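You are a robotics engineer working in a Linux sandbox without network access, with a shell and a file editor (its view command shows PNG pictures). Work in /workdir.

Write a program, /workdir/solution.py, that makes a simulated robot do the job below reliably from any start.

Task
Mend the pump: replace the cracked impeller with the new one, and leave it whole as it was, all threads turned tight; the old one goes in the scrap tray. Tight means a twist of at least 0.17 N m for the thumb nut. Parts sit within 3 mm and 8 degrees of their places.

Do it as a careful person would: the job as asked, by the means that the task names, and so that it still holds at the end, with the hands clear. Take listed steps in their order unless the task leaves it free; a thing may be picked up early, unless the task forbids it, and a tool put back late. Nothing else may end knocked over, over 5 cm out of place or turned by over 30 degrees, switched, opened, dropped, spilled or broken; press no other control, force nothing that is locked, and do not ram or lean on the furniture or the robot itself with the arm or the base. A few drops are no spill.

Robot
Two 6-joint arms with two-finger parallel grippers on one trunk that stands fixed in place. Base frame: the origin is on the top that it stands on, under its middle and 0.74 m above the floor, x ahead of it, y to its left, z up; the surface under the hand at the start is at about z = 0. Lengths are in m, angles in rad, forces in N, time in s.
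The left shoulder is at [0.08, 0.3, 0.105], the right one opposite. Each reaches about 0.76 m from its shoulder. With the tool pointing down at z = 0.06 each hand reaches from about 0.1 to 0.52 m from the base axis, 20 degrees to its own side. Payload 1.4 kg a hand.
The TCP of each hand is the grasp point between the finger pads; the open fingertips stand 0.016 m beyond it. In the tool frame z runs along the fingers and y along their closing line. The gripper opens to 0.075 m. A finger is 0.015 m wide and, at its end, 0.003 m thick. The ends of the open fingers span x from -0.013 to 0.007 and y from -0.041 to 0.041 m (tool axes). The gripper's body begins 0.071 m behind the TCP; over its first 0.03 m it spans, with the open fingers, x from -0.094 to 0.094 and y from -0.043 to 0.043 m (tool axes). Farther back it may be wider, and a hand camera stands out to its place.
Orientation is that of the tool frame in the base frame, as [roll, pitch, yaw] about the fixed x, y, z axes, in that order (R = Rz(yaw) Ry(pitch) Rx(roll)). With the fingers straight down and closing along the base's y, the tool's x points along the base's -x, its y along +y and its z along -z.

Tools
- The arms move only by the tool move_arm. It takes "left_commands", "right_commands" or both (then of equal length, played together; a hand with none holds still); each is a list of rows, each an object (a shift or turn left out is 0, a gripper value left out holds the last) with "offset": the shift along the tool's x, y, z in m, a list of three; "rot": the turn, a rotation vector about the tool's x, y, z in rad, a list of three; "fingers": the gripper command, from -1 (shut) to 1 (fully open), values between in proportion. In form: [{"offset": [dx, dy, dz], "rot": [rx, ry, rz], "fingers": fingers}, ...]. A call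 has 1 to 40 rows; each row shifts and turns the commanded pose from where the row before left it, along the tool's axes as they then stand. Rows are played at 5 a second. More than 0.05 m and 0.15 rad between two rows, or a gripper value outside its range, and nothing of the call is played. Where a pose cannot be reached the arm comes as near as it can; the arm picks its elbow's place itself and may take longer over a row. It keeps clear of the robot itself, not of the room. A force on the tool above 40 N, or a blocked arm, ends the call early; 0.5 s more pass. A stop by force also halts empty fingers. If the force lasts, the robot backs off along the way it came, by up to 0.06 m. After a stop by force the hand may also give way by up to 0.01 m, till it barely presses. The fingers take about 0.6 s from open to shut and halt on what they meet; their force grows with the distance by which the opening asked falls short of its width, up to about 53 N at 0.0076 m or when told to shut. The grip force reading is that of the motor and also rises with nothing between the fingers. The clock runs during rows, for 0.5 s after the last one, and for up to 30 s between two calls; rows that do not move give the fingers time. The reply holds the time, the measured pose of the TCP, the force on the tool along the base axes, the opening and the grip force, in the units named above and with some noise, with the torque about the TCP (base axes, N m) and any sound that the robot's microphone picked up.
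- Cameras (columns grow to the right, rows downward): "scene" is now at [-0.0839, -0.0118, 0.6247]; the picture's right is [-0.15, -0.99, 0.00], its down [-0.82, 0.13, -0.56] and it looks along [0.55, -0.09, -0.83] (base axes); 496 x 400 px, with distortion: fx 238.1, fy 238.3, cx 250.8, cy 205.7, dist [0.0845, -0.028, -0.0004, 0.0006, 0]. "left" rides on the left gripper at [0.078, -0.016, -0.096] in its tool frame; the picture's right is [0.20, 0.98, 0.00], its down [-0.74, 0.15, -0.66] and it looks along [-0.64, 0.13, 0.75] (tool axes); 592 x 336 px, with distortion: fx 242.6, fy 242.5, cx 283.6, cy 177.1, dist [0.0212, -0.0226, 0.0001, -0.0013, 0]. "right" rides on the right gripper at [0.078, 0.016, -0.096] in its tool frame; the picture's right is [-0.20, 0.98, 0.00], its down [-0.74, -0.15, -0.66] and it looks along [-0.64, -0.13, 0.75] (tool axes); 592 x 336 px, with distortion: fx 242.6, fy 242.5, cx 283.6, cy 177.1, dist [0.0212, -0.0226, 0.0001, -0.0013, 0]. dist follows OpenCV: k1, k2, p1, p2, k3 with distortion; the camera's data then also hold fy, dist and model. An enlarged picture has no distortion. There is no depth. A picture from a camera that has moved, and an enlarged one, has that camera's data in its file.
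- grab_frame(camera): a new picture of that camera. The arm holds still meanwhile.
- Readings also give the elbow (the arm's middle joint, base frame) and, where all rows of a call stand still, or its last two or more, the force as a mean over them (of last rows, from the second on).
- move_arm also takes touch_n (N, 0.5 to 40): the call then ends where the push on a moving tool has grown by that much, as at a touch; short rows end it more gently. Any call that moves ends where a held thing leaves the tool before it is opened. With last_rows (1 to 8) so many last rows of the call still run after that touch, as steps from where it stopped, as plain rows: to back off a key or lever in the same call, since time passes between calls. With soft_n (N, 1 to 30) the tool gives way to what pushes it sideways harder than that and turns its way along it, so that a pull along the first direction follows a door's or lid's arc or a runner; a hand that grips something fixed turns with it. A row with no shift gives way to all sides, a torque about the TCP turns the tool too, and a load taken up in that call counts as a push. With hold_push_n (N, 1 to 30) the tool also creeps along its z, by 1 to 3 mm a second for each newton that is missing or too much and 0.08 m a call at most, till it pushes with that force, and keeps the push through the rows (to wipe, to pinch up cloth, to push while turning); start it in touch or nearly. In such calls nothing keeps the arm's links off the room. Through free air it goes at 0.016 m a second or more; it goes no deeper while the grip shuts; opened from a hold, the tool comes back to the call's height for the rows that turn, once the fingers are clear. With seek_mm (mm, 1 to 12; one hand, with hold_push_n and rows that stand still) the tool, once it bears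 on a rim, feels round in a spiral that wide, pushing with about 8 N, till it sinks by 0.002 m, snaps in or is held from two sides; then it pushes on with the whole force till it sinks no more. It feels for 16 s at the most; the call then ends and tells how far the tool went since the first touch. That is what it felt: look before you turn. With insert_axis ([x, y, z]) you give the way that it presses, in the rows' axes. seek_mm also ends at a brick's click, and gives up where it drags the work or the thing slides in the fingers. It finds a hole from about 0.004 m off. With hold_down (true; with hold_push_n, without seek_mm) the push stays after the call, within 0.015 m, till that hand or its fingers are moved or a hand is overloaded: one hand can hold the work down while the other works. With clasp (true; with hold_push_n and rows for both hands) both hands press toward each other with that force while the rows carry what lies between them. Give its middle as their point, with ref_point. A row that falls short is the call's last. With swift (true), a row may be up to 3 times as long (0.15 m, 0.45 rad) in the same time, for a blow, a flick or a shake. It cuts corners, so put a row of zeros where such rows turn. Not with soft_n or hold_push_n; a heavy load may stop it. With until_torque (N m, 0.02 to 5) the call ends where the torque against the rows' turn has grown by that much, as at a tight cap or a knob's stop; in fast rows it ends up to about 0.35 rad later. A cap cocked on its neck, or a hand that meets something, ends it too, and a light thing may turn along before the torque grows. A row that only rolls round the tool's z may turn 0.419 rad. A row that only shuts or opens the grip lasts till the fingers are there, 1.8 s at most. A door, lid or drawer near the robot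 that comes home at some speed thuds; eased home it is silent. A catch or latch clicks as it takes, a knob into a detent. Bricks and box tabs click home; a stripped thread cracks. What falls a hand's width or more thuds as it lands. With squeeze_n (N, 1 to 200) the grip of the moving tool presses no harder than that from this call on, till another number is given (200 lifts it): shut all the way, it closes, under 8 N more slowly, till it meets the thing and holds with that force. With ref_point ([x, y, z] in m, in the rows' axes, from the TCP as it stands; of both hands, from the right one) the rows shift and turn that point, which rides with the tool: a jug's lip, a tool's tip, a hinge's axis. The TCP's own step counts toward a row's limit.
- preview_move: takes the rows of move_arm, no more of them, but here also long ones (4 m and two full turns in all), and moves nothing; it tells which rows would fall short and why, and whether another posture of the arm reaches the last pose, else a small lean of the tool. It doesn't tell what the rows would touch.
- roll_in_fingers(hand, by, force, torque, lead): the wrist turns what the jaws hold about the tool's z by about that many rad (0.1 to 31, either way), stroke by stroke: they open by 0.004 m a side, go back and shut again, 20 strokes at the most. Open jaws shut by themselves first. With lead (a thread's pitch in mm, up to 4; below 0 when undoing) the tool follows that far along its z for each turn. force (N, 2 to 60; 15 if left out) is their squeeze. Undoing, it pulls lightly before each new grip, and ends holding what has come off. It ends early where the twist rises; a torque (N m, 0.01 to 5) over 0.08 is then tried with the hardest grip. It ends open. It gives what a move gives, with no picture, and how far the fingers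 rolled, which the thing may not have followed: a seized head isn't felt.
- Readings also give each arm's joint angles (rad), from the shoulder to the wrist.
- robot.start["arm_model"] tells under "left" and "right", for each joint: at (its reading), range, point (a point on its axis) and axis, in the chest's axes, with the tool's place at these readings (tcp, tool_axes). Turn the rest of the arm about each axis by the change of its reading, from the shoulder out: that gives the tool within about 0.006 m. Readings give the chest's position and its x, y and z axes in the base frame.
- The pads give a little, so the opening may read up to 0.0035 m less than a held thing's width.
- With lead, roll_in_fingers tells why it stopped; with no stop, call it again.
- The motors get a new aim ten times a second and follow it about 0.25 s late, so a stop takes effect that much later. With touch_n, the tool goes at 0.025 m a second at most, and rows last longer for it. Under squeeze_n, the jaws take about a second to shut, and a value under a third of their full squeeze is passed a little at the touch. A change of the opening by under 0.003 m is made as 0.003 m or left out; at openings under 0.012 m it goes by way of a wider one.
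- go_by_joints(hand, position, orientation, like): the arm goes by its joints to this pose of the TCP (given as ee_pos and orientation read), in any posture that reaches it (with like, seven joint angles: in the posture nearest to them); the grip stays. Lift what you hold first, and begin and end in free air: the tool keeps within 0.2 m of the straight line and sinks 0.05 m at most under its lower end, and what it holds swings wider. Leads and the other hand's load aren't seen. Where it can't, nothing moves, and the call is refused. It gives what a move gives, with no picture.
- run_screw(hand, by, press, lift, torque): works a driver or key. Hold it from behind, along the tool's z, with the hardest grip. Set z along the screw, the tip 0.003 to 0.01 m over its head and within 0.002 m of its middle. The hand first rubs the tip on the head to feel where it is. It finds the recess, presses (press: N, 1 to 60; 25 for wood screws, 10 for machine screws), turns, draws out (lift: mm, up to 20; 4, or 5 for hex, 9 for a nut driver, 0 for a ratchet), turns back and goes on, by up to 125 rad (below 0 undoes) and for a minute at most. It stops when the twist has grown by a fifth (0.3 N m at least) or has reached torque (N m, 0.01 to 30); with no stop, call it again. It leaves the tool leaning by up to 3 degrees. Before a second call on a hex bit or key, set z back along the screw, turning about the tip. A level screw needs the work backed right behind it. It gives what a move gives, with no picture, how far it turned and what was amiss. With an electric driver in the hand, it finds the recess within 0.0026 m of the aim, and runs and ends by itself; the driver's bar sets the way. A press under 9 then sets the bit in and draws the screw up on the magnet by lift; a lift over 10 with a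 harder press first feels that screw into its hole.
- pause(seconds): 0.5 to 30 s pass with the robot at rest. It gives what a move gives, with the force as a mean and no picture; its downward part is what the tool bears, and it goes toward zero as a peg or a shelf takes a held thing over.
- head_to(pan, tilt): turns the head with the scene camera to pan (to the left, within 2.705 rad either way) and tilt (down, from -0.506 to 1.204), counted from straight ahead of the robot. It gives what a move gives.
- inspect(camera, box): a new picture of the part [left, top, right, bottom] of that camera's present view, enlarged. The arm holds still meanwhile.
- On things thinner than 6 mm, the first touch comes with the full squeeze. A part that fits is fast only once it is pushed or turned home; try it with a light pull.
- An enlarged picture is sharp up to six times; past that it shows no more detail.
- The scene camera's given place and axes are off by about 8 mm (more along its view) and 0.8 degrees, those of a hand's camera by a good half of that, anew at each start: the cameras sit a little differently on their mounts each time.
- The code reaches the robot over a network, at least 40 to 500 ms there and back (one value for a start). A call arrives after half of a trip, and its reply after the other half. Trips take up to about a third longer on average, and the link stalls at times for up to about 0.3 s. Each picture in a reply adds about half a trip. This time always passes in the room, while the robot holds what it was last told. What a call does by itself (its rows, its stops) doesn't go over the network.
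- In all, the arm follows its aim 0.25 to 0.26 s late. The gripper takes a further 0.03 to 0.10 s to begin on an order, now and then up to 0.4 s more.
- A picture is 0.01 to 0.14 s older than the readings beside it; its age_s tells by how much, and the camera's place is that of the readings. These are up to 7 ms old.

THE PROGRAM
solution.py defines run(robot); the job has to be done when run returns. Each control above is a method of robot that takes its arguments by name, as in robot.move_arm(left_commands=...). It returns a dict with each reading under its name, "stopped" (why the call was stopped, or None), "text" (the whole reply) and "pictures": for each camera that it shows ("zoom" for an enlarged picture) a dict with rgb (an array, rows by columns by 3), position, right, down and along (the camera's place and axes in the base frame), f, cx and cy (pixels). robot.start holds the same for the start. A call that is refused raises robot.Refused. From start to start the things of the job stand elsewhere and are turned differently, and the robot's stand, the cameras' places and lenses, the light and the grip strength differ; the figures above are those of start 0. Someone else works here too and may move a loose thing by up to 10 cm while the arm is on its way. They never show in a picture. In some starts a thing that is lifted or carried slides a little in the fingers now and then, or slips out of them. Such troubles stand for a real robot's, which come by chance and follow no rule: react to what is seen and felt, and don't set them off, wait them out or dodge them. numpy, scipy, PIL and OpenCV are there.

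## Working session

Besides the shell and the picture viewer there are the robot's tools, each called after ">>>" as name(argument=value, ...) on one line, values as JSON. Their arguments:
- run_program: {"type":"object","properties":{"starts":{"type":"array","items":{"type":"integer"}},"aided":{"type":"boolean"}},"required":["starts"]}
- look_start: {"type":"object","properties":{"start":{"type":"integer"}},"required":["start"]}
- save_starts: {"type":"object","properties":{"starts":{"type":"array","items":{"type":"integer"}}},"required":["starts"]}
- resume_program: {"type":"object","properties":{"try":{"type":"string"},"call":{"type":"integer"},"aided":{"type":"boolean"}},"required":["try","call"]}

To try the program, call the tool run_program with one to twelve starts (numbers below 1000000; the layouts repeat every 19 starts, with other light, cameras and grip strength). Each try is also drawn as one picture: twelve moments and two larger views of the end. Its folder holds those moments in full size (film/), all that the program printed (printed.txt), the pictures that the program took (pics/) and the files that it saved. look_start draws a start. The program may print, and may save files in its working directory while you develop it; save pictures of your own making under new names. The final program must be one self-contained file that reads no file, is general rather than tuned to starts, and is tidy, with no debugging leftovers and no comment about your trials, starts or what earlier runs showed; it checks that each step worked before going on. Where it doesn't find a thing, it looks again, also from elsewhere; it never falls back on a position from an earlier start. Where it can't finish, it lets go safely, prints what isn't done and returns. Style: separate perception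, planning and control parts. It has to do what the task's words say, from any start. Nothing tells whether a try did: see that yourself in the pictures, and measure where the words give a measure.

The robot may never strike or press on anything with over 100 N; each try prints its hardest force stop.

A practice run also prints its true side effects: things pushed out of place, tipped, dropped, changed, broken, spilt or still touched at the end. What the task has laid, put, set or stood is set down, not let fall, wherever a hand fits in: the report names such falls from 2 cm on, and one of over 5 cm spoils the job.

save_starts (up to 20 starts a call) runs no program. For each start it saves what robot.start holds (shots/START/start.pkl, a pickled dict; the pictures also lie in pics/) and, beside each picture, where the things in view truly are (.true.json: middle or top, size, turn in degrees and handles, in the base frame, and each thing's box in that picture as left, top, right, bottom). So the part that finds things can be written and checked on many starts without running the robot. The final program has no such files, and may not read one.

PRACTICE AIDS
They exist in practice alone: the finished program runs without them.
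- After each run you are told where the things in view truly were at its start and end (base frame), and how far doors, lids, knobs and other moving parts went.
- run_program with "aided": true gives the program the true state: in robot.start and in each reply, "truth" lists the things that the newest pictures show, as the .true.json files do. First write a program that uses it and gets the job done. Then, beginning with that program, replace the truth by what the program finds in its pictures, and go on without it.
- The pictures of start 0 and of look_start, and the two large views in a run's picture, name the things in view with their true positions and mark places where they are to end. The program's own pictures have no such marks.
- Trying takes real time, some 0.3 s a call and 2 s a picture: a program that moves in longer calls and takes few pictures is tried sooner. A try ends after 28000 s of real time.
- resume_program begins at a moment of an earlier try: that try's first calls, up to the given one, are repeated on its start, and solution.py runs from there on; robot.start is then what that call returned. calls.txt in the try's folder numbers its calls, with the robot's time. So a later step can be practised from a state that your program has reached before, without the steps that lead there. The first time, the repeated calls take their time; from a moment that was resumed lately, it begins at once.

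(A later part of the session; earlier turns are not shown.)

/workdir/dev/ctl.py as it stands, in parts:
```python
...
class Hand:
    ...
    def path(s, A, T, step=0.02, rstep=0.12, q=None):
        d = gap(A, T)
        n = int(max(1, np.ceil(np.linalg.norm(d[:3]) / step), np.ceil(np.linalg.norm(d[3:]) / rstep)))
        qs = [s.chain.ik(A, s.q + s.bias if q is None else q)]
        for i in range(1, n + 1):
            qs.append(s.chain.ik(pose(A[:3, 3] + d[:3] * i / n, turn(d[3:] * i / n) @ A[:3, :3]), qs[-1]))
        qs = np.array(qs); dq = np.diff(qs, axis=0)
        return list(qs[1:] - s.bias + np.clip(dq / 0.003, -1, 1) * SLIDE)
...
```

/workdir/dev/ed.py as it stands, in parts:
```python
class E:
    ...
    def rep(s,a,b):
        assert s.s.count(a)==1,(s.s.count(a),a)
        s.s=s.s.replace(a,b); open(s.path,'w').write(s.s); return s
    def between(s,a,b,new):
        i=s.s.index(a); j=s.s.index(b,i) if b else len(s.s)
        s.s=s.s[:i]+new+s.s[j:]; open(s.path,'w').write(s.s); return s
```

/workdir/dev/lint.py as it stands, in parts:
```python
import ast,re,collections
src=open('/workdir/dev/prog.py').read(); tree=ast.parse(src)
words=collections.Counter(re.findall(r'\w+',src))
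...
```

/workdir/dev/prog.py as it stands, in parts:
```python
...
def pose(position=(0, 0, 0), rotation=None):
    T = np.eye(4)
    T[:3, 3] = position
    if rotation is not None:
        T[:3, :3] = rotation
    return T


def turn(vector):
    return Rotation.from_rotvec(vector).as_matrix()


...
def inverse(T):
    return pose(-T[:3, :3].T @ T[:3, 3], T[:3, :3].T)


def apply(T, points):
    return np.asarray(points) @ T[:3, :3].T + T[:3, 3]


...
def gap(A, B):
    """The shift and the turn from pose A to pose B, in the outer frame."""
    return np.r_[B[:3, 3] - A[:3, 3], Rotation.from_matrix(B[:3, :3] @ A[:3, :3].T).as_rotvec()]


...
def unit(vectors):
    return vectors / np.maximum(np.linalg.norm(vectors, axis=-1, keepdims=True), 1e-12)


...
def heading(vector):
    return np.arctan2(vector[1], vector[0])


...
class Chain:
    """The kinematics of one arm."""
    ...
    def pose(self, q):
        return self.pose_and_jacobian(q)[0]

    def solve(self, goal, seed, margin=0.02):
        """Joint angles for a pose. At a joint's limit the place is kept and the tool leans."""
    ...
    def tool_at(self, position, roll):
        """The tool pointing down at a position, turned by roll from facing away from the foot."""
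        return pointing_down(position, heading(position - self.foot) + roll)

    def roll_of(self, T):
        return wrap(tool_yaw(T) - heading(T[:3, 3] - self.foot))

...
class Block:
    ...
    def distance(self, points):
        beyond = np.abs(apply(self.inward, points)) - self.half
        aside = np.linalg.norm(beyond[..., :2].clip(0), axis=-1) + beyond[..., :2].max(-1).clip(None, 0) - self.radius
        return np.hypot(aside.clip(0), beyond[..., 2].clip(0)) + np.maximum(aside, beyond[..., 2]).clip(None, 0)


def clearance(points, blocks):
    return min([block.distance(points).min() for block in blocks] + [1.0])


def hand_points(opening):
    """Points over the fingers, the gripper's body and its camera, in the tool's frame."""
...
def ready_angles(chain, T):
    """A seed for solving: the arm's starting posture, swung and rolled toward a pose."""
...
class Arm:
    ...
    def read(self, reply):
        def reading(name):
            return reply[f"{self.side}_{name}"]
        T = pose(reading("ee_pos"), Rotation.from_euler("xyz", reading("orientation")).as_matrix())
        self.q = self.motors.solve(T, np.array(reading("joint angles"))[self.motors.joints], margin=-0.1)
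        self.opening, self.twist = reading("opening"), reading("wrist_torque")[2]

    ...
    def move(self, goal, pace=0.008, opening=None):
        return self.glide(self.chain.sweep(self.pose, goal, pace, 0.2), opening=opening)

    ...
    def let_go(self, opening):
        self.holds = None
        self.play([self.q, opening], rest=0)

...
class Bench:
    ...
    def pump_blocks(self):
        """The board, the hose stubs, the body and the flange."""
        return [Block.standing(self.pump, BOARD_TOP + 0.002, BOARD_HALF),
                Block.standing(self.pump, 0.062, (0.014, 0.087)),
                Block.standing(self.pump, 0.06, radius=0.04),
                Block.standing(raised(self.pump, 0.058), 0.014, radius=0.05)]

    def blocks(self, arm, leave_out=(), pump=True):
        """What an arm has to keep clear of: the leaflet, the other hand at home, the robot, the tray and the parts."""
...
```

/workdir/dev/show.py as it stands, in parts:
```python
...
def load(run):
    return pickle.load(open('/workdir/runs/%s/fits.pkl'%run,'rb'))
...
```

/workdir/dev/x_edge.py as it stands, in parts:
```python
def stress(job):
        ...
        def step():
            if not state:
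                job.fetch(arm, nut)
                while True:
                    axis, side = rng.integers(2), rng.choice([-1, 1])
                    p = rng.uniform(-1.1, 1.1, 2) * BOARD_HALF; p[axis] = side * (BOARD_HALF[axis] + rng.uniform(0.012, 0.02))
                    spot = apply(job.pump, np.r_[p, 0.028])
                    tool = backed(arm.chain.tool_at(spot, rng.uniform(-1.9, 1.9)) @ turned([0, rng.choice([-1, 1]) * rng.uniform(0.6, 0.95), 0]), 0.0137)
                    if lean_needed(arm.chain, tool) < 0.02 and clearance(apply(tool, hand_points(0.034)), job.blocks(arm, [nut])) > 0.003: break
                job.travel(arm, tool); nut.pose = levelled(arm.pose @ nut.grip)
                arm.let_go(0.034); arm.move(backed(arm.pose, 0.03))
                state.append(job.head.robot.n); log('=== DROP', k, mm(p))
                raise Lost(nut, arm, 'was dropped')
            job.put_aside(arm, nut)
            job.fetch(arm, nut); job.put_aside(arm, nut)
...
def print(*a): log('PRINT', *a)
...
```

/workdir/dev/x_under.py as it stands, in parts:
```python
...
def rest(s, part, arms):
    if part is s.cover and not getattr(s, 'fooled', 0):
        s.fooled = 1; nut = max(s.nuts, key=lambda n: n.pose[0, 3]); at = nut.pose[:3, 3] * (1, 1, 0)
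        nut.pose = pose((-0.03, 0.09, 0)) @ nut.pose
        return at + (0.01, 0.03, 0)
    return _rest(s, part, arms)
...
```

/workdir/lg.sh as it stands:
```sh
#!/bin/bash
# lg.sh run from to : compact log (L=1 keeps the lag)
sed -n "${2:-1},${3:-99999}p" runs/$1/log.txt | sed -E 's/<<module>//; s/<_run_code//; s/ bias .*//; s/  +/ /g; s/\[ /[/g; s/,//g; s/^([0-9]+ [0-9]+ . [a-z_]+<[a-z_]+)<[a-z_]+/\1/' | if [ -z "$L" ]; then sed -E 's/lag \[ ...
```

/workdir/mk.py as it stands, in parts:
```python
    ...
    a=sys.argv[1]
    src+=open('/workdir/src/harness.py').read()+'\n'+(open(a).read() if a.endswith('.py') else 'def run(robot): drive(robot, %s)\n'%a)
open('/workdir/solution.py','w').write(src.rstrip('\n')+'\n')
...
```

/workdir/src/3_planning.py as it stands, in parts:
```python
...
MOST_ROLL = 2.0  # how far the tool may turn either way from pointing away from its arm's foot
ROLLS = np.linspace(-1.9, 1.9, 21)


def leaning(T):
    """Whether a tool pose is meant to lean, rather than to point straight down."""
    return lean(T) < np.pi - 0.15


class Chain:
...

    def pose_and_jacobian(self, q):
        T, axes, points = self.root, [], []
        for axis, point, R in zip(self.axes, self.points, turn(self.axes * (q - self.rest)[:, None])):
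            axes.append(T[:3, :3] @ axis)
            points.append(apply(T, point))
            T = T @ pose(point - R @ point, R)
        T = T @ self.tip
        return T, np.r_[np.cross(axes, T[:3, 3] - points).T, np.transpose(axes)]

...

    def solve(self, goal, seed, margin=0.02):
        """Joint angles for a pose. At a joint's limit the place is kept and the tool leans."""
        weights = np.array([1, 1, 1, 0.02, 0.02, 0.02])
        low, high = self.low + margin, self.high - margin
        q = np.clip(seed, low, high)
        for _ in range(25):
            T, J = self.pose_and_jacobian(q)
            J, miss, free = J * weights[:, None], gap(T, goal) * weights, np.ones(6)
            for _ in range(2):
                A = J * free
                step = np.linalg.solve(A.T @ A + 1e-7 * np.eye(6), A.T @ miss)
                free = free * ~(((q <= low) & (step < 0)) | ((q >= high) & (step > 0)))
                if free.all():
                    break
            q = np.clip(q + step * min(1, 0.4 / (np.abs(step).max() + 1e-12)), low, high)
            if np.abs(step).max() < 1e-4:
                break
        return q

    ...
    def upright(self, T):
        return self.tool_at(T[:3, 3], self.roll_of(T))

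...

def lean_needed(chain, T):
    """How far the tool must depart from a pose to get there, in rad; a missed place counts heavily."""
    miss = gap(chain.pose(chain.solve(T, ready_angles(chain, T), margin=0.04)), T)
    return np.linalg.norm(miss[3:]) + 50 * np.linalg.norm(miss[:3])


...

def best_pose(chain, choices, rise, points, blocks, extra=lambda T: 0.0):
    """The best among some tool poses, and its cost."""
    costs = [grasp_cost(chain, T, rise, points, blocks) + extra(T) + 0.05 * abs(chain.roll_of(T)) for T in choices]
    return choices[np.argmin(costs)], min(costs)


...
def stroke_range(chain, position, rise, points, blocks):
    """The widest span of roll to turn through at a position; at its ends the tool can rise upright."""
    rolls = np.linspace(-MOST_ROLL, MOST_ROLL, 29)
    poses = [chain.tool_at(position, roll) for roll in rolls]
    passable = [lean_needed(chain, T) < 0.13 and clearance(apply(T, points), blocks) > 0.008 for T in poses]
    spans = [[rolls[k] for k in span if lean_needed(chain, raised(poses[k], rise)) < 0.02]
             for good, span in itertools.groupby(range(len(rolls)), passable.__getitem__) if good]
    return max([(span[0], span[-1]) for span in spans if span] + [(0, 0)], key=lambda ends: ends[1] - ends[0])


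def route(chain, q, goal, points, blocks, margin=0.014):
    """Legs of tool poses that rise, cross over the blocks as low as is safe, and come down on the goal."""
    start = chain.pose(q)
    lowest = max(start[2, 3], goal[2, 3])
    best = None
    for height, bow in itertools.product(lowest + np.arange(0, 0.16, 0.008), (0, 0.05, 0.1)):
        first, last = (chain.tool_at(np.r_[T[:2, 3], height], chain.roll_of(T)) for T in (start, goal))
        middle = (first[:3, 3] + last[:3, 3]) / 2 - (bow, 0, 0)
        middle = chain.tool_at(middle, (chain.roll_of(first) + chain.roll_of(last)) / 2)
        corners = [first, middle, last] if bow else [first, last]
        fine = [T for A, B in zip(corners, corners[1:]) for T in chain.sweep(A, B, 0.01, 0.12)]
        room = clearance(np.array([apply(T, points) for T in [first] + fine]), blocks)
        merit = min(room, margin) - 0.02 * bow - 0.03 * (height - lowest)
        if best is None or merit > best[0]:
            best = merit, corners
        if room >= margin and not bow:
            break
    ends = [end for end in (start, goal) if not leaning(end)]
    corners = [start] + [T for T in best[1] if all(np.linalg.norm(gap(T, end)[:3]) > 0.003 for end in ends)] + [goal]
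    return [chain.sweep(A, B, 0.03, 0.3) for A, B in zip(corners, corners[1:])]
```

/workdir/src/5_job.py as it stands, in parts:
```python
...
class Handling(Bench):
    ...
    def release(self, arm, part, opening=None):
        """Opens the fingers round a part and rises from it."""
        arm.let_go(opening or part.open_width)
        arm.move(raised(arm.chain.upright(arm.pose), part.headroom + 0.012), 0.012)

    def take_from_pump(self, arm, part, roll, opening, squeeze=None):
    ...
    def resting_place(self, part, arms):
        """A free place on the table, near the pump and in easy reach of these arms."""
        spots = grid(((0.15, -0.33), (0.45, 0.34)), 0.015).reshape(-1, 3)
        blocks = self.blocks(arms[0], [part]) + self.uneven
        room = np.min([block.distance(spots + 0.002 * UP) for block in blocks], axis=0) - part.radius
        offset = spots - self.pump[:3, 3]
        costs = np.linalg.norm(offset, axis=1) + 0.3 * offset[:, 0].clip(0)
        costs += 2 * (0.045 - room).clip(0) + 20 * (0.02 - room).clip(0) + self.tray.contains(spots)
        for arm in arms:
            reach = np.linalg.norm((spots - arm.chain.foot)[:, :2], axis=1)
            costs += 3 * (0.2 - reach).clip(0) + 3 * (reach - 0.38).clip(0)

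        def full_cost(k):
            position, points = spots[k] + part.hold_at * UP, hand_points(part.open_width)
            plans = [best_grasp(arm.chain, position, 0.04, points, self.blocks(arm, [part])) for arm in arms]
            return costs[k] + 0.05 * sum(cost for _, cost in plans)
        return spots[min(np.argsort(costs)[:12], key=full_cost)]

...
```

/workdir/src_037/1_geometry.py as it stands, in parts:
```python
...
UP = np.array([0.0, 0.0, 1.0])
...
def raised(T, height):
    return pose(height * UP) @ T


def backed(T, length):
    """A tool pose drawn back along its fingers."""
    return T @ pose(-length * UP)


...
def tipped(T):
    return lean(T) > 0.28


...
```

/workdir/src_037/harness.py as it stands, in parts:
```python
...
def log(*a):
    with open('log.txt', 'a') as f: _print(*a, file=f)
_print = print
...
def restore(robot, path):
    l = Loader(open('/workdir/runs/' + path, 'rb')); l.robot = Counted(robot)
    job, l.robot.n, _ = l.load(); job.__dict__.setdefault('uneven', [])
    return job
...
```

View /workdir/runs/043_start139/film/11_478s.png

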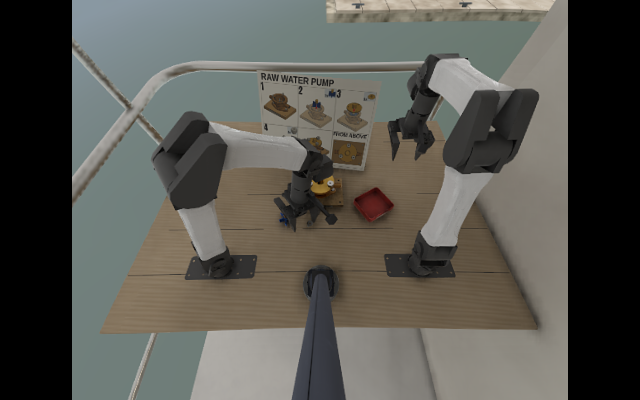

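```bash
cd /workdir; cat > /tmp/a.py <<'E'
import pickle,sys,numpy as np
exec(open('dev/prog.py').read())
np.set_printoptions(precision=3,suppress=True,linewidth=200)
st=pickle.load(open('shots/139/start.pkl','rb'))
m=Chain(st['arm_model']['left'],pose(st['chest position'],np.transpose(st['chest axes'])))
def joints(c,q):
    T,out=c.root,[]
    for point,R in zip(c.points,turn(c.axes*(q-c.rest)[:,None])):
        out.append(apply(T,point)); T=T@pose(point-R@point,R)
    return np.array(out)
q=m.rest.copy(); T=m.pose(q); print('rest q',q); print(joints(m,q)); print('in tool'); print(apply(inverse(T),joints(m,q)))
def tool(p,zx,zy,roll):
    z=np.radians([zx,zy]); z=np.r_[z,-np.sqrt(1-z@z)]
    best=None
    for r in np.linspace(-3.1,3.1,1241):
        U=m.tool_at(np.array(p),r); ax=np.cross(U[:3,2],z); R=turn(unit(ax)*np.arcsin(np.linalg.norm(ax)))
        V=pose(p,R@U[:3,:3]); e=abs(m.roll_of(V)-roll)
        if best is None or e<best[0]: best=e,V
    return best[1]
for name,a in dict(blocked=([.2124,-.0071,.080],-5.1,-38.8,1.5),slid=([.209,.006,.05],-5.5,-34.4,1.62),stuck=([.2021,.0367,.0231],-5.2,8.3,1.64),l129=([.2877,.1906,.0316],-11.5,32,-.77),l148=([.3058,.1872,.036],-11.2,31.9,-.76)).items():
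    T=tool(*a); q=m.solve(T,ready_angles(m,T)); print(name,q,np.degrees(gap(m.pose(q),T)[3:])); print(joints(m,q)[2:].round(3).tolist(), 'cam',apply(T,(.078,-.016,-.096)))
E
python /tmp/a.py
```

```text
rest q [0.01  0.433 1.313 1.404 1.562 0.01 ]
[[0.06  0.3   0.064]
 [0.08  0.3   0.105]
 [0.191 0.299 0.345]
 [0.443 0.296 0.361]
 [0.481 0.296 0.286]
 [0.442 0.296 0.251]]
in tool
[[ 0.336  0.006  0.06 ]
 [ 0.316  0.005  0.019]
 [ 0.207  0.002 -0.222]
 [-0.044 -0.001 -0.24 ]
 [-0.084 -0.    -0.166]
 [-0.044 -0.    -0.131]]
blocked [ 0.721 -0.016  2.324  0.354  0.967  1.407] [ 0.  0. -0.]
[[0.072, 0.289, 0.369], [0.238, 0.143, 0.249], [0.29, 0.098, 0.201], [0.261, 0.097, 0.157]] cam [0.164 0.021 0.192]
slid [0.718 0.02  2.366 0.369 1.03  1.46 ] [ 0.  0. -0.]
[[0.079, 0.283, 0.369], [0.238, 0.144, 0.232], [0.287, 0.101, 0.178], [0.256, 0.104, 0.135]] cam [0.167 0.018 0.167]
stuck [0.936 0.333 1.862 1.118 1.584 1.501] [ 0.  0. -0.]
[[0.123, 0.214, 0.354], [0.262, 0.026, 0.26], [0.277, 0.005, 0.18], [0.251, 0.041, 0.152]] cam [ 0.153 -0.032  0.115]
l129 [ 0.711  0.635  1.653  1.424  1.867 -0.419] [0. 0. 0.]
[[0.194, 0.185, 0.317], [0.364, 0.038, 0.202], [0.359, 0.043, 0.118], [0.326, 0.084, 0.111]] cam [0.27  0.19  0.155]
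l148 [ 0.686  0.678  1.556  1.466  1.883 -0.424] [0. 0. 0.]
[[0.204, 0.182, 0.311], [0.382, 0.037, 0.207], [0.377, 0.04, 0.123], [0.345, 0.081, 0.116]] cam [0.286 0.187 0.159]
```

```bash
cd /workdir; cat > dev/offline.py <<'E'
import pickle,sys,numpy as np
exec(open('/workdir/dev/prog.py').read()); exec(open('/workdir/src/harness.py').read().replace("open('log.txt', 'a')","open('/dev/null', 'a')"))
print=_print
class Dummy: start={}; Refused=Exception
def load(path): return restore(Dummy(),path)
def tool(m,p,zx,zy,roll):
    p=np.array(p); z=np.radians([zx,zy]); z=np.r_[z,-np.sqrt(1-z@z)]
    def at(r):
        U=m.tool_at(p,r); ax=np.cross(U[:3,2],z); return pose(p,turn(unit(ax)*np.arcsin(np.linalg.norm(ax)))@U[:3,:3])
    return min(map(at,np.linspace(-3.1,3.1,621)),key=lambda V:abs(m.roll_of(V)-roll))
def joints(c,q):
    T,out=c.root,[]
    for point,R in zip(c.points,turn(c.axes*(q-c.rest)[:,None])):
        out.append(apply(T,point)); T=T@pose(point-R@point,R)
    return np.array(out)
E
cat > /tmp/a.py <<'E'
exec(open('/workdir/dev/offline.py').read())
for run,side,a in (('129',0,([.2877,.1906,.0316],-11.5,32,-.77)),('148',0,([.3058,.1872,.036],-11.2,31.9,-.76)),('148',0,([.3027,.1896,.0414],-11,30.7,-.74)),('144',1,([.3669,.0513,.0667],-8.3,9.4,-1.68)),('144',1,([.3638,.0551,.0491],-16.7,18.3,-1.68))):
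    j=load('043_start%s/ck_1.pkl'%run); arm=j.arms[side]; m=arm.chain; T=tool(m,*a); q=m.solve(T,ready_angles(m,T)); B=j.blocks(arm)[0]
    print(run,'joints',B.distance(joints(m,q)[2:]).round(3),'hand',clearance(apply(T,hand_points(.03)),[B]).round(3),'leaflet',j.leaflet[:3,3].round(3),np.degrees(heading(j.leaflet[:3,0])).round(), 'J4 local',apply(inverse(j.leaflet),joints(m,q)[3]).round(3))
E
python /tmp/a.py; grep -n 'LEAFLET' src/2_perception.py; grep -n 'def leaflet_shape' -A8 src/2_perception.py; N=$(grep -n -m1 '^!! 117' runs/043_start129/log.txt | cut -d: -f1); ./lg.sh 043_start129 $((N-6)) $((N+1)) | cut -c1-140
```

```text
129 joints [0.315 0.091 0.058 0.089] hand 0.019 leaflet [ 0.348 -0.047 -0.   ] -10.0 J4 local [0.001 0.087 0.202]
148 joints [0.313 0.087 0.053 0.085] hand 0.014 leaflet [ 0.356 -0.056 -0.001] -11.0 J4 local [0.009 0.096 0.208]
148 joints [0.322 0.095 0.06  0.092] hand 0.02 leaflet [ 0.356 -0.056 -0.001] -11.0 J4 local [0.004 0.102 0.218]
144 joints [0.366 0.151 0.085 0.105] hand 0.025 leaflet [ 0.428  0.03  -0.001] 21.0 J4 local [-0.02  -0.031  0.295]
144 joints [0.352 0.121 0.055 0.081] hand 0.004 leaflet [ 0.428  0.03  -0.001] 21.0 J4 local [-0.006 -0.055  0.255]
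369:LEAFLET = np.array([(x, y, z) for x, z in ((0, 0), (0.135, 0.265)) for y in (-0.21, 0.21)])
370:LEAFLET_LEAN = np.arctan2(LEAFLET[2, 0], LEAFLET[2, 2])
475:    lists = [line(LEAFLET[0], LEAFLET[1], (-1, 0, 0), 24, -YELLOW), line(LEAFLET[2], LEAFLET[3], UP, 12)]
476:    return Shape(lists + [line(LEAFLET[k], LEAFLET[k + 2], LEAFLET[k], 12) for k in (0, 1)])
473:def leaflet_shape():
474-    """The outline of the leaflet, which leans back from its foot along x."""
475-    lists = [line(LEAFLET[0], LEAFLET[1], (-1, 0, 0), 24, -YELLOW), line(LEAFLET[2], LEAFLET[3], UP, 12)]
476-    return Shape(lists + [line(LEAFLET[k], LEAFLET[k + 2], LEAFLET[k], 12) for k in (0, 1)])
477-
478-
479-def finger_shape(opening, eye):
480-    """The edges of both fingers in the tool's frame, for a camera at eye."""
481-    lists = []
 T thumb nut (0.294 0.183 0.022) -65.0 30
114 223 l travel<travel [287.5 190.4 39.5] [-10.7 31.4] roll -0.75 f [-1.8 2.8 -0.6] mz 0.0 w 0.0217 part [288.0 190.0 22.2]
 fit 67 regard_grip<set_down<put_aside 0.95 47 at [288.2 189.7 19.6] by [0.1 -0.4 -2.6] [0.4 -0.0 1.6] 0.0s
 T thumb nut (0.294 0.184 0.015) -65.0 29
116 225 l move<set_down [287.7 190.4 31.5] [-11.5 32.0] roll -0.77 f [-1.4 1.5 1.1] mz 0.02 w 0.0217 part [287.9 189.9 11.6]
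 T thumb nut (0.294 0.183 0.015) -65.0 29
!! 117 move_arm None the left forearm leant on something up to 4 N
117 227 l slide<set_down [287.7 190.6 31.6] [-11.5 32.0] roll -0.77 f [-1.2 3.2 0.7] mz -0.01 w 0.0217 part [287.9 190.1 11.7]
```

```bash
cd /workdir; grep -n 'ready_angles\|lean_needed' src/*.py | cut -c1-110; python - <<'E'
import sys; sys.path.insert(0,'dev')
from ed import E
e=E('src/3_planning.py')
e.rep('''ROLLS = np.linspace(-1.9, 1.9, 21)
''','''ROLLS = np.linspace(-1.9, 1.9, 21)
WRIST, WRIST_RADIUS = slice(3, 5), 0.056  # the joints whose housings stand out above the hand, and how far
''')
e.between('''    def pose_and_jacobian(''','''    def solve(''','''    def links(self, q):
        """The pose of the chain's end, and each joint's axis and a point on it."""
        T, axes, points = self.root, [], []
        for axis, point, R in zip(self.axes, self.points, turn(self.axes * (q - self.rest)[:, None])):
            axes.append(T[:3, :3] @ axis)
            points.append(apply(T, point))
            T = T @ pose(point - R @ point, R)
        return T @ self.tip, np.array(axes), np.array(points)

    def pose_and_jacobian(self, q):
        T, axes, points = self.links(q)
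        return T, np.r_[np.cross(axes, T[:3, 3] - points).T, axes.T]

    def pose(self, q):
        return self.links(q)[0]

''')
e.between('''def lean_needed(''','''def best_pose(''','''def reach(chain, T):
    """How far the tool must depart from a pose to get there, in rad (a missed place counts heavily), and
    where the wrist's joints then are. The seed is the arm's usual posture, swung and rolled toward the pose."""
    swing, roll = heading(T[:3, 3] - chain.foot), chain.roll_of(T)
    seed = np.array([swing * np.sign(chain.axes[0, 2]), 0.44, 1.3, 1.4, 1.565, roll * np.sign(chain.axes[5, 2])])
    reached, _, joints = chain.links(chain.solve(T, seed, margin=0.04))
    miss = gap(reached, T)
    return np.linalg.norm(miss[3:]) + 50 * np.linalg.norm(miss[:3]), joints[WRIST]


def grasp_cost(chain, T, rise, points, blocks):
    """How bad it is to work at a tool pose, draw back from it and lift away: out of reach, or close to things."""
    poses, lifts = [T, backed(T, rise)], np.outer(np.arange(4 if leaning(T) else 1) * 0.025, UP)[:, None]
    misses, wrists = zip(*(reach(chain, each) for each in poses))
    room = min(clearance(np.vstack([apply(each, points) for each in poses]) + lifts, blocks),
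               clearance(np.vstack(wrists), blocks) - WRIST_RADIUS)
    cramped = 200 * max(0.02 - room, 0) ** 2 / 0.02 + 1000 * max(0.004 - room, 0) + 50 * (room < -0.006)
    return 100 * misses[0] + 30 * misses[1] + cramped + 10 * (abs(chain.roll_of(T)) > MOST_ROLL + 0.01)


''')
e.rep("[lean_needed(chain, T) < 0.13 and","[reach(chain, T)[0] < 0.13 and")
e.rep("if lean_needed(chain, raised(poses[k], rise)) < 0.02]","if reach(chain, raised(poses[k], rise))[0] < 0.02]")
e.rep('''        first, last = (chain.tool_at(np.r_[T[:2, 3], height], chain.roll_of(T)) for T in (start, goal))
''','''        first, last = (raised(T if leaning(T) else chain.upright(T), height - T[2, 3]) for T in (start, goal))
''')
e.rep('''    ends = [end for end in (start, goal) if not leaning(end)]
    corners = [start] + [T for T in best[1] if all(np.linalg.norm(gap(T, end)[:3]) > 0.003 for end in ends)] + [goal]
''','''    between = [T for T in best[1] if all(np.linalg.norm(gap(T, end)[:3]) > 0.003 for end in (start, goal))]
    corners = [start] + between + [goal]
''')
e=E('src/5_job.py')
e.rep('''        """Opens the fingers round a part and rises from it."""
        arm.let_go(opening or part.open_width)
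        arm.move(raised(arm.chain.upright(arm.pose), part.headroom + 0.012), 0.012)
''','''        """Opens the fingers round a part and draws back from it."""
        arm.let_go(opening or part.open_width)
        arm.move(backed(arm.pose if leaning(arm.pose) else arm.chain.upright(arm.pose), part.headroom + 0.012), 0.012)
''')
e.rep('''        costs += 2 * (0.045 - room).clip(0) + 20''','''        wanted = 0.075 if tipped(part.pose) else 0.045
        costs += 2 * (wanted - room).clip(0) + 20''')
e.rep('''            reach = np.linalg.norm((spots - arm.chain.foot)[:, :2], axis=1)
            costs += 3 * (0.2 - reach).clip(0) + 3 * (reach - 0.38).clip(0)
''','''            radius = np.linalg.norm((spots - arm.chain.foot)[:, :2], axis=1)
            costs += 3 * (0.2 - radius).clip(0) + 3 * (radius - 0.38).clip(0)
''')
E
grep -n '\breach\b' src/*.py | grep -v '"""' | cut -c1-130; grep -n 'def backed' -A3 src/1_geometry.py;  grep -n 'def tipped' -A3 src/*.py | cut -c1-140
```

```text
src/3_planning.py:133:def lean_needed(chain, T):
src/3_planning.py:135:    miss = gap(chain.pose(chain.solve(T, ready_angles(chain, T), margin=0.04)), T)
src/3_planning.py:139:def ready_angles(chain, T):
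src/3_planning.py:151:    unreached = lean_needed(chain, T) + 0.3 * lean_needed(chain, backed(T, rise))
src/3_planning.py:203:    passable = [lean_needed(chain, T) < 0.13 and clearance(apply(T, points), blocks) > 0
src/3_planning.py:204:    spans = [[rolls[k] for k in span if lean_needed(chain, raised(poses[k], rise)) < 0.0
src/2_perception.py:171:def nearest_edges(view, pixels, normals, signs, reach):
src/2_perception.py:173:    steps = np.arange(-reach - 1, reach + 1.01, 0.5)
src/2_perception.py:184:    merit = peaks * np.minimum(strength[:, 1:-1], 0.25) * np.exp(-(steps[1:-1] / reach) ** 2)
src/2_perception.py:202:def refine(view, shape, start, prior, spread, reach, squash):
src/2_perception.py:211:    for reach in np.maximum(reach * np.array([1, 0.8, 0.6, 0.4, 0.25, 0]), 2):
src/2_perception.py:217:        offsets, clarity = nearest_edges(view, pixels, normals, shown["sign"], reach)
src/2_perception.py:226:            weights = clarity * shown["weight"] / (1 + (4 * misses / reach) ** 2)
src/2_perception.py:280:    reach = max(12 if shape.edges["loose"].any() else 6, 2.5 * stride)
src/2_perception.py:281:    fits = [refine(view, shape, T, prior, spread, reach, squash) for T in starts]
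src/3_planning.py:138:def reach(chain, T):
src/3_planning.py:151:    misses, wrists = zip(*(reach(chain, each) for each in poses))
src/3_planning.py:205:    passable = [reach(chain, T)[0] < 0.13 and clearance(apply(T, points), blocks) > 0.008 for T in poses]
src/3_planning.py:206:    spans = [[rolls[k] for k in span if reach(chain, raised(poses[k], rise))[0] < 0.02]
src/5_job.py:226:def around(spot, reach=0.14):
src/5_job.py:227:    return spot[:2] - reach, spot[:2] + reach
63:def backed(T, length):
64-    """A tool pose drawn back along its fingers."""
65-    return T @ pose(-length * UP)
66-
src/1_geometry.py:99:def tipped(T):
src/1_geometry.py-100-    return lean(T) > 0.28
src/1_geometry.py-101-
src/1_geometry.py-102-
```

```bash
cd /workdir; sed -i -E 's/\breach\(chain/try_reach(chain/' src/3_planning.py; sed -i 's/lean_needed(arm.chain, tool)/try_reach(arm.chain, tool)[0]/' dev/x_edge.py; python - <<'E'
import sys; sys.path.insert(0,'dev')
from ed import E
e=E('dev/x_edge.py')
e.rep("if try_reach(arm.chain, tool)[0] < 0.02 and clearance(apply(tool, hand_points(0.034)), job.blocks(arm, [nut])) > 0.003: break","if grasp_cost(arm.chain, tool, 0.03, hand_points(0.034), job.blocks(arm, [nut])) < 5: break")
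E
python mk.py; python dev/lint.py; grep -n 'lean_needed\|ready_angles' dev/fake*.py dev/smoke*.py smoke.sh 2>/dev/null | head -3; ./smoke.sh '0' '7 drop=cover inplace=1' '5 move=new miss=9' '3 drop=nut' 2>&1 | tail -30 | cut -c1-200; python mk.py dev/x_edge.py
```

```text
once: ['__add__']
2103 lines; >120: 0 >130: 0 max 120
The pump is mended.|0 calls 361 44s clearance 0.0138 approach pick_up fetch lean 1.0 glide move hover mate|
the cover slipped out of the fingers; trying again|The pump is mended.|7 calls 379 47s clearance 0.0139 approach pick_up fetch lean 1.2 glide move hover mate|
the thumb nut 1 slipped out of the fingers; trying again|The pump is mended.|3 calls 359 46s clearance 0.0145 mate install fit_new lean 1.3 glide move hover mate|
the new impeller is no longer where it stood; trying again|The pump is mended.|5 calls 373 50s clearance 0.0138 approach pick_up fetch lean 1.2 glide move hover mate|
```

>>> run_program(starts=[139,129,144,148,149,150], aided=true)

```text
start 139: the program ran to its end; ended at 767 s after 458 calls; force stops 0; side effects: none; picture: runs/044_start139/film.png
truly, at the start (base frame, m): new impeller middle [0.22, 0.118, 0.019], turned -64.0 degrees; pump cover middle [0.33, 0.002, 0.085], turned -90.0 degrees; thumb nut middle [0.371, 0.002, 0.084], turned -90.0 degrees; thumb nut middle [0.309, 0.038, 0.084], turned -90.0 degrees; thumb nut middle [0.31, -0.034, 0.084], turned -90.0 degrees; scrap top [0.271, -0.19, 0.004], turned -59.0 degrees; scrap tray middle [0.271, -0.19, 0.014], turned -59.0 degrees; pump leaflet middle [0.566, 0.015, 0.133], turned -99.0 degrees
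truly, at the end (base frame, m): new impeller middle [0.219, 0.116, 0.019], turned -55.0 degrees; pump cover middle [0.33, 0.002, 0.085], turned -90.0 degrees; thumb nut middle [0.207, 0.002, 0.008], turned 59.0 degrees; thumb nut middle [0.309, 0.038, 0.084], turned -90.0 degrees; thumb nut middle [0.31, -0.034, 0.084], turned -90.0 degrees; scrap top [0.271, -0.19, 0.004], turned -59.0 degrees; scrap tray middle [0.271, -0.19, 0.014], turned -59.0 degrees; pump leaflet middle [0.566, 0.015, 0.133], turned -99.0 degrees
ok 49; ok 106; ok 55; ok 48; ok 56;

start 129: the program ran to its end; ended at 828 s after 457 calls; force stops 0; side effects: none; picture: runs/044_start129/film.png
truly, at the start (base frame, m): new impeller middle [0.218, 0.215, 0.019], turned -125.0 degrees; pump cover middle [0.23, 0.052, 0.085], turned -90.0 degrees; thumb nut middle [0.271, 0.052, 0.084], turned -90.0 degrees; thumb nut middle [0.209, 0.088, 0.084], turned -90.0 degrees; thumb nut middle [0.21, 0.016, 0.084], turned -90.0 degrees; scrap top [0.164, -0.137, 0.004], turned -65.0 degrees; scrap tray middle [0.164, -0.137, 0.014], turned -65.0 degrees; pump leaflet middle [0.446, -0.077, 0.133], turned -101.0 degrees
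truly, at the end (base frame, m): new impeller middle [0.218, 0.215, 0.019], turned -125.0 degrees; pump cover middle [0.23, 0.052, 0.085], turned -90.0 degrees; thumb nut middle [0.292, 0.184, 0.008], turned -95.0 degrees; thumb nut middle [0.209, 0.088, 0.084], turned -90.0 degrees; thumb nut middle [0.209, 0.016, 0.084], turned -90.0 degrees; scrap top [0.164, -0.137, 0.004], turned -65.0 degrees; scrap tray middle [0.164, -0.137, 0.014], turned -65.0 degrees; pump leaflet middle [0.446, -0.077, 0.133], turned -101.0 degrees
ok 77; ok 54; ok 73; ok 59; ok 54;

start 144: the program ran to its end; ended at 1184 s after 626 calls; force stops 1, the hardest at 95 N; side effects: none; picture: runs/044_start144/film.png
truly, at the start (base frame, m): new impeller middle [0.176, -0.084, 0.019], turned 94.0 degrees; pump cover middle [0.28, 0.002, 0.085], turned -90.0 degrees; thumb nut middle [0.321, 0.002, 0.084], turned -90.0 degrees; thumb nut middle [0.259, 0.038, 0.084], turned -90.0 degrees; thumb nut middle [0.26, -0.034, 0.084], turned -90.0 degrees; scrap top [0.265, -0.207, 0.004], turned -97.0 degrees; scrap tray middle [0.265, -0.207, 0.014], turned -97.0 degrees; pump leaflet middle [0.512, 0.056, 0.133], turned -70.0 degrees
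truly, at the end (base frame, m): new impeller middle [0.176, -0.084, 0.019], turned 94.0 degrees; pump cover middle [0.28, 0.002, 0.085], turned -90.0 degrees; thumb nut middle [0.163, 0.013, 0.008], turned -12.0 degrees; thumb nut middle [0.259, 0.038, 0.084], turned -90.0 degrees; scrap top [0.265, -0.207, 0.004], turned -97.0 degrees; scrap tray middle [0.265, -0.207, 0.014], turned -97.0 degrees; pump leaflet middle [0.512, 0.056, 0.133], turned -70.0 degrees
ok 49; ok 95; ok 59; ok 101; ok 77;

start 148: the program ran to its end; ended at 973 s after 647 calls; force stops 1, the hardest at 45 N; side effects: none; picture: runs/044_start148/film.png
truly, at the start (base frame, m): new impeller middle [0.218, 0.215, 0.019], turned -125.0 degrees; pump cover middle [0.23, 0.052, 0.085], turned -90.0 degrees; thumb nut middle [0.271, 0.052, 0.084], turned -90.0 degrees; thumb nut middle [0.209, 0.088, 0.084], turned -90.0 degrees; thumb nut middle [0.21, 0.016, 0.084], turned -90.0 degrees; scrap top [0.164, -0.137, 0.004], turned -65.0 degrees; scrap tray middle [0.164, -0.137, 0.014], turned -65.0 degrees; pump leaflet middle [0.446, -0.077, 0.133], turned -101.0 degrees
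truly, at the end (base frame, m): new impeller middle [0.218, 0.215, 0.019], turned -125.0 degrees; pump cover middle [0.23, 0.052, 0.085], turned -90.0 degrees; thumb nut middle [0.199, 0.149, 0.01], turned -81.0 degrees; thumb nut middle [0.209, 0.088, 0.084], turned -90.0 degrees; thumb nut middle [0.21, 0.016, 0.084], turned -90.0 degrees; scrap tray middle [0.164, -0.137, 0.014], turned -65.0 degrees; pump leaflet middle [0.446, -0.077, 0.133], turned -101.0 degrees
    return self._answer()
           ~~~~~~~~~~~~^^
Refused: row 2 steps farther than a row can; nothing moved

start 149: the program ran to its end; ended at 2265 s after 1221 calls; force stops 1, the hardest at 86 N; side effects: none; picture: runs/044_start149/film.png
truly, at the start (base frame, m): new impeller middle [0.382, -0.011, 0.019], turned -169.0 degrees; pump cover middle [0.28, 0.052, 0.085], turned -90.0 degrees; thumb nut middle [0.321, 0.052, 0.084], turned -90.0 degrees; thumb nut middle [0.259, 0.088, 0.084], turned -90.0 degrees; thumb nut middle [0.26, 0.016, 0.084], turned -90.0 degrees; scrap top [0.222, -0.123, 0.004], turned -93.0 degrees; scrap tray middle [0.222, -0.123, 0.014], turned -93.0 degrees; pump leaflet middle [0.535, 0.036, 0.133], turned -89.0 degrees
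truly, at the end (base frame, m): new impeller middle [0.382, -0.011, 0.019], turned -169.0 degrees; pump cover middle [0.28, 0.052, 0.085], turned -90.0 degrees; thumb nut middle [0.336, 0.151, 0.011], turned -60.0 degrees; thumb nut middle [0.259, 0.088, 0.084], turned -90.0 degrees; thumb nut middle [0.26, 0.016, 0.084], turned -90.0 degrees; scrap top [0.222, -0.123, 0.004], turned -93.0 degrees; scrap tray middle [0.222, -0.123, 0.014], turned -93.0 degrees; pump leaflet middle [0.535, 0.036, 0.133], turned -89.0 degrees
ok 60; ok 79; FAILED 2 the thumb nut 1 cannot be found

start 150: the program ran to its end; ended at 850 s after 450 calls; force stops 0; side effects: none; picture: runs/044_start150/film.png
truly, at the start (base frame, m): new impeller middle [0.158, 0.083, 0.019], turned 84.0 degrees; pump cover middle [0.28, -0.048, 0.085], turned -90.0 degrees; thumb nut middle [0.321, -0.048, 0.084], turned -90.0 degrees; thumb nut middle [0.259, -0.012, 0.084], turned -90.0 degrees; thumb nut middle [0.26, -0.084, 0.084], turned -90.0 degrees; scrap top [0.341, -0.275, 0.004], turned -88.0 degrees; scrap tray middle [0.341, -0.275, 0.014], turned -88.0 degrees; pump leaflet middle [0.558, -0.069, 0.133], turned -91.0 degrees
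truly, at the end (base frame, m): new impeller middle [0.163, 0.085, 0.019], turned 82.0 degrees; pump cover middle [0.28, -0.048, 0.085], turned -90.0 degrees; thumb nut middle [0.155, -0.046, 0.008], turned -37.0 degrees; thumb nut middle [0.259, -0.084, 0.084], turned -90.0 degrees; scrap tray middle [0.341, -0.275, 0.014], turned -88.0 degrees; pump leaflet middle [0.558, -0.069, 0.133], turned -91.0 degrees
ok 57; ok 56; ok 68; ok 49; ok 78;
```

```bash
cd /workdir; for s in 144 149 148; do echo == $s; F=runs/044_start$s/log.txt; N=$(grep -n -m1 'passed its limit' $F | cut -d: -f1); L=1 ./lg.sh 044_start$s $((N-40)) $((N+3)) | grep -v -e corrected -e ' fit ' -e ' T ' | cut -c1-172 | tail -7; grep -m1 'passed its limit' $F | cut -c1-60,190-420 | tail -c 200; done; echo; ./lg.sh 044_start148 | grep -v -e corrected -e ' fit ' -e ' T ' | grep -B5 -m1 Traceback | cut -c1-170; grep -A30 Traceback runs/044_start148/log.txt | grep ', in ' | sed 's/.*, in //' | tr '\n' ' '
```

```text
== 144
549 1041 l move<step [194.3 91.5 41.8] [23.8 -32.9] roll 0.04 lag [14 -166 -40 194 13 13] f [0.9 -2.0 0.3] mz -0.02 w 0.0218
=== DROP 4 [-81.2 76.1]
PRINT the thumb nut 1 was dropped; trying again
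!! 550 move_arm stopped in row 2 (left hand): the force on the tool passed its limit at 95 N (the readings are from after the stop); the commanded pose is now the measured 
551 1043 l let_go<free_hands [202.9 79.1 32.1] [24.1 -33.1] roll 0.04 lag [2 0 0 0 3 1] f [-0.9 0.9 -0.1] mz -0.02 w 0.0337
552 1045 l move<free_hands [202.7 79.7 56.6] [24.0 -33.3] roll 0.04 lag [3 -5 -13 9 4 2] f [0.6 -0.3 -0.8] mz -0.04 w 0.0337
554 1050 l travel<travel [323.3 6.4 139.5] [0.0 -0.2] roll -1.90 lag [3 7 -3 2 10 -6] f [-1.4 1.9 -1.0] mz 0.01 w 0.0751
move_arm stopped in row 2 (left hand): the force on tw 2 (left hand): the force on the tool passed its limit at 95 N (the readings are from after the stop); the commanded pose is now the measured one
== 149
188 358 l move<step [197.9 86.1 33.5] [21.8 -37.2] roll 0.02 lag [14 -198 -40 227 14 13] f [-0.6 -0.5 -0.7] mz 0.02 w 0.0342
=== DROP 1 [-81.6 20.3]
PRINT the thumb nut 1 was dropped; trying again
!! 189 move_arm stopped in row 2 (left hand): the force on the tool passed its limit at 86 N (the readings are from after the stop); the commanded pose is now the measured 
190 361 l let_go<free_hands [200.3 81.2 30.9] [21.6 -37.3] roll 0.03 lag [-1 -1 0 0 0 0] f [0.4 0.6 0.2] mz -0.01 w 0.0342
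191 362 l move<free_hands [200.7 81.6 55.6] [21.8 -37.4] roll 0.02 lag [3 -5 -13 11 1 1] f [-0.7 0.4 -2.8] mz -0.01 w 0.0342
193 367 l travel<travel [326.1 52.6 139.3] [-0.1 0.0] roll -0.19 lag [-6 9 -9 6 7 -6] f [-3.8 3.4 -2.5] mz -0.02 w 0.0742
move_arm stopped in row 2 (left hand): the force on tw 2 (left hand): the force on the tool passed its limit at 86 N (the readings are from after the stop); the commanded pose is now the measured one
== 148
278 458 l let_go<release [334.5 200.9 32.2] [9.1 33.2] roll -1.38 lag [0 0 2 3 -4 -3] f [-1.1 1.0 -0.3] mz 0.03 w 0.0432
279 460 l move<release [331.0 190.0 44.3] [9.1 33.2] roll -1.35 lag [5 -13 -17 19 -6 10] f [-0.9 2.0 -3.5] mz -0.18 w 0.0432
SEEN l True 167 0.96 [335.1 203.0 1.7] lean 0 to -17
!! 282 move_arm stopped in row 4 (left hand): the force on the tool passed its limit at 45 N (the readings are from after the stop); the commanded pose is now the measured 
283 467 l travel<travel [333.1 194.1 58.1] [9.4 34.8] roll -1.35 lag [0 0 -1 0 0 0] f [-0.1 0.6 0.9] mz -0.03 w 0.0432
PRINT the left arm is blocked; trying again
284 468 l let_go<free_hands [333.1 194.1 58.0] [9.4 34.8] roll -1.35 lag [0 0 0 0 0 0] f [0.0 -0.1 -0.3] mz 0.05 w 0.0432
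move_arm stopped in row 4 (left hand): the force on tw 4 (left hand): the force on the tool passed its limit at 45 N (the readings are from after the stop); the commanded pose is now the measured one

SEEN l True 569 hidden [250.8 158.3 20.2] lean 88 to 10
!! 645 move_arm None left hand out of reach approached as far as the arm can: row 2 (row 2: the arm would meet the other arm; short by 0.003 m and 0.262 rad)
645 972 l travel<travel [304.5 167.7 243.2] [26.8 -10.7] roll -0.54 f [0.5 2.8 -2.7] mz -0.21 w 0.043
SEEN l True 569 hidden [250.8 158.3 20.2] lean 88 to 10
647 972 l move<grip [304.5 167.7 243.2] [26.8 -10.7] roll -0.54 f [0.5 2.8 -2.7] mz -0.21 w 0.043
Traceback (most recent call last):
drive stress carry_out step put_aside pick_up grip move glide play play 
```

```bash
cd /workdir; F=runs/044_start144/log.txt; N=$(grep -n -m1 '^!! 550' $F | cut -d: -f1); L=1 W=400 ./lg.sh 044_start144 $((N-14)) $((N-3)) | grep -v -e corrected -e ' fit ' -e ' T ' | cut -c1-330 | tail -6; echo; grep -h '^!!' runs/03[3478]_*/log.txt runs/04[34]_*/log.txt | grep -v 'since the first touch\|left the tool\|emulated\|passed its limit\|leant' | sed -E 's/^!! [0-9]+ //; s/-?[0-9.]+/#/g; s/left|right/X/g' | cut -c1-170 | sort | uniq -c | sort -rn | head -12; grep -c 'out of reach' runs/03[3478]_*/log.txt runs/04[34]_*/log.txt | grep -v ':0' | tr '\n' ' '
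```

```text
547 1038 l travel<travel [194.3 91.4 41.9] [23.8 -32.9] roll 0.04 lag [-4 25 24 -45 6 7] f [0.2 -1.4 1.3] mz -0.09 w 0.0218 part [204.6 77.2 24.8]
!! 548 move_arm None left hand out of reach approached as far as the arm can: row 1 (row 1: the arm would meet the robot's body; short by 0.009 m and 0.017 rad)
548 1040 l let_go<step [194.3 91.5 41.9] [23.8 -32.9] roll 0.04 lag [1 -1 2 -2 1 1] f [-0.6 -1.5 0.3] mz -0.03 w 0.0218
!! 549 move_arm None left hand out of reach approached as far as the arm can: row 1 (row 1: the arm would meet the robot's body; short by 0.01 m and 0.017 rad)
549 1041 l move<step [194.3 91.5 41.8] [23.8 -32.9] roll 0.04 lag [14 -166 -40 194 13 13] f [0.9 -2.0 0.3] mz -0.02 w 0.0218
=== DROP 4 [-81.2 76.1]

     49 move_arm None X hand out of reach, approached as far as the arm can: row # (row #: the arm would meet the other arm; short by # m and # rad)
     22 move_arm None X hand out of reach, approached as far as the arm can: row # (row #: joint # at its end (# is at the shoulder); short by # m and # rad)
     13 move_arm None X hand out of reach, approached as far as the arm can: row # (row #: the arm would meet the robot's body; short by # m and # rad)
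      1 go_by_joints None heard: thud, thud
runs/033_start93/log.txt:3 runs/034_start107/log.txt:1 runs/037_start121/log.txt:4 runs/044_start144/log.txt:3 runs/044_start148/log.txt:73 runs/044_start149/log.txt:1 runs/044_start150/log.txt:1 
```

```bash
cd /workdir; F=runs/044_start148/log.txt; N=$(grep -n -m1 '^!! 645' $F | cut -d: -f1); L=1 W=400 ./lg.sh 044_start148 $((N-60)) $((N)) | grep -v -e corrected -e ' fit ' | cut -c1-200 | tail -14; cat > /tmp/a.py <<'E'
exec(open('/workdir/dev/offline.py').read())
for run,side,a in (('148',0,([.331,.190,.0443],9.1,33.2,-1.35)),('148',0,([.3331,.1941,.058],9.4,34.8,-1.35)),('144',0,([.1943,.0915,.0418],23.8,-32.9,.04))):
    j=load('044_start%s/ck_1.pkl'%run); arm=j.arms[side]; m=arm.chain; T=tool(m,*a); q=m.solve(T,np.array([.7,.44,1.3,1.4,1.565,0]))
    print(run,q.round(2),m.high[3].round(3),m.links(q)[2][2:].round(3).tolist(),[round(clearance(apply(T,hand_points(.043)),[B]),3) for B in j.blocks(arm)[:3]+j.pump_blocks()])
E
python /tmp/a.py
```

```text
!! 635 move_arm None left hand out of reach approached as far as the arm can: row 1 (row 1: the arm would meet the other arm; short by 0.032 m and 0.332 rad)
636 962 l move<lower_fingers [305.4 162.1 248.7] [26.7 -23.2] roll -0.78 lag [-66 421 423 -174 101 1441] f [-0.7 0.2 0.9] mz -0.03 w 0.043
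!! 637 move_arm None left hand out of reach approached as far as the arm can: row 1 (row 1: the arm would meet the other arm; short by 0.049 m and 0.384 rad)
637 963 l let_go<grip [305.1 160.8 248.8] [26.4 -23.7] roll -0.79 lag [0 0 0 0 10 16] f [0.6 -0.2 -0.8] mz 0.01 w 0.0429
!! 638 move_arm None left hand out of reach approached as far as the arm can: row 1 (row 1: the arm would meet the other arm; short by 0.004 m and 0.017 rad)
638 964 l move<lower_fingers [304.7 159.7 247.2] [26.5 -23.1] roll -0.78 lag [-77 417 421 -173 96 1440] f [0.3 1.1 0.3] mz -0.06 w 0.0429
!! 639 move_arm None left hand out of reach approached as far as the arm can: row 1 (row 1: the arm would meet the other arm; short by 0.051 m and 0.401 rad)
639 965 l let_go<release [304.6 159.4 246.7] [26.3 -23.1] roll -0.78 lag [-1 -2 0 -1 1 2] f [-0.5 0.8 -0.6] mz -0.02 w 0.043
!! 640 move_arm None left hand out of reach approached as far as the arm can: row 1 (row 1: the arm would meet the other arm; short by 0.013 m and 0.017 rad)
640 965 l move<release [304.5 159.4 246.6] [26.3 -23.1] roll -0.78 lag [-15 -23 -68 80 -13 -15] f [0.5 -0.6 -0.9] mz 0.0 w 0.043
!! 642 move_arm None left hand out of reach approached as far as the arm can: row 3 (row 3: the arm would meet the other arm; short by 0.004 m and 0.279 rad)
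642 969 l travel<travel [303.8 165.1 244.5] [26.7 -12.0] roll -0.55 lag [-589 578 364 22 -617 1214] f [0.3 2.6 -2.3] mz -0.16 w 0.043
SEEN l True 569 hidden [250.8 158.3 20.2] lean 88 to 10
!! 645 move_arm None left hand out of reach approached as far as the arm can: row 2 (row 2: the arm would meet the other arm; short by 0.003 m and 0.262 rad)
148 [ 0.78  0.5   1.78  1.24  2.12 -0.86] 1.536 [[0.158, 0.199, 0.337], [0.317, 0.041, 0.22], [0.325, 0.033, 0.137], [0.304, 0.079, 0.123]] [np.float64(0.043), np.float64(0.231), np.float64(0.188), np.float64(0.022), np.float64(0.016), np.float64(0.003), np.float64(0.002)]
148 [ 0.77  0.5   1.75  1.3   2.15 -0.83] 1.536 [[0.158, 0.2, 0.337], [0.32, 0.04, 0.228], [0.327, 0.033, 0.145], [0.307, 0.081, 0.132]] [np.float64(0.046), np.float64(0.232), np.float64(0.191), np.float64(0.033), np.float64(0.02), np.float64(0.008), np.float64(0.006)]
144 [ 1.   -0.57  2.72  0.23  1.6   0.04] 1.536 [[-0.012, 0.407, 0.328], [0.115, 0.206, 0.243], [0.158, 0.138, 0.218], [0.158, 0.142, 0.165]] [np.float64(0.171), np.float64(0.32), np.float64(0.111), np.float64(0.013), np.float64(0.045), np.float64(0.065), np.float64(0.058)]
```

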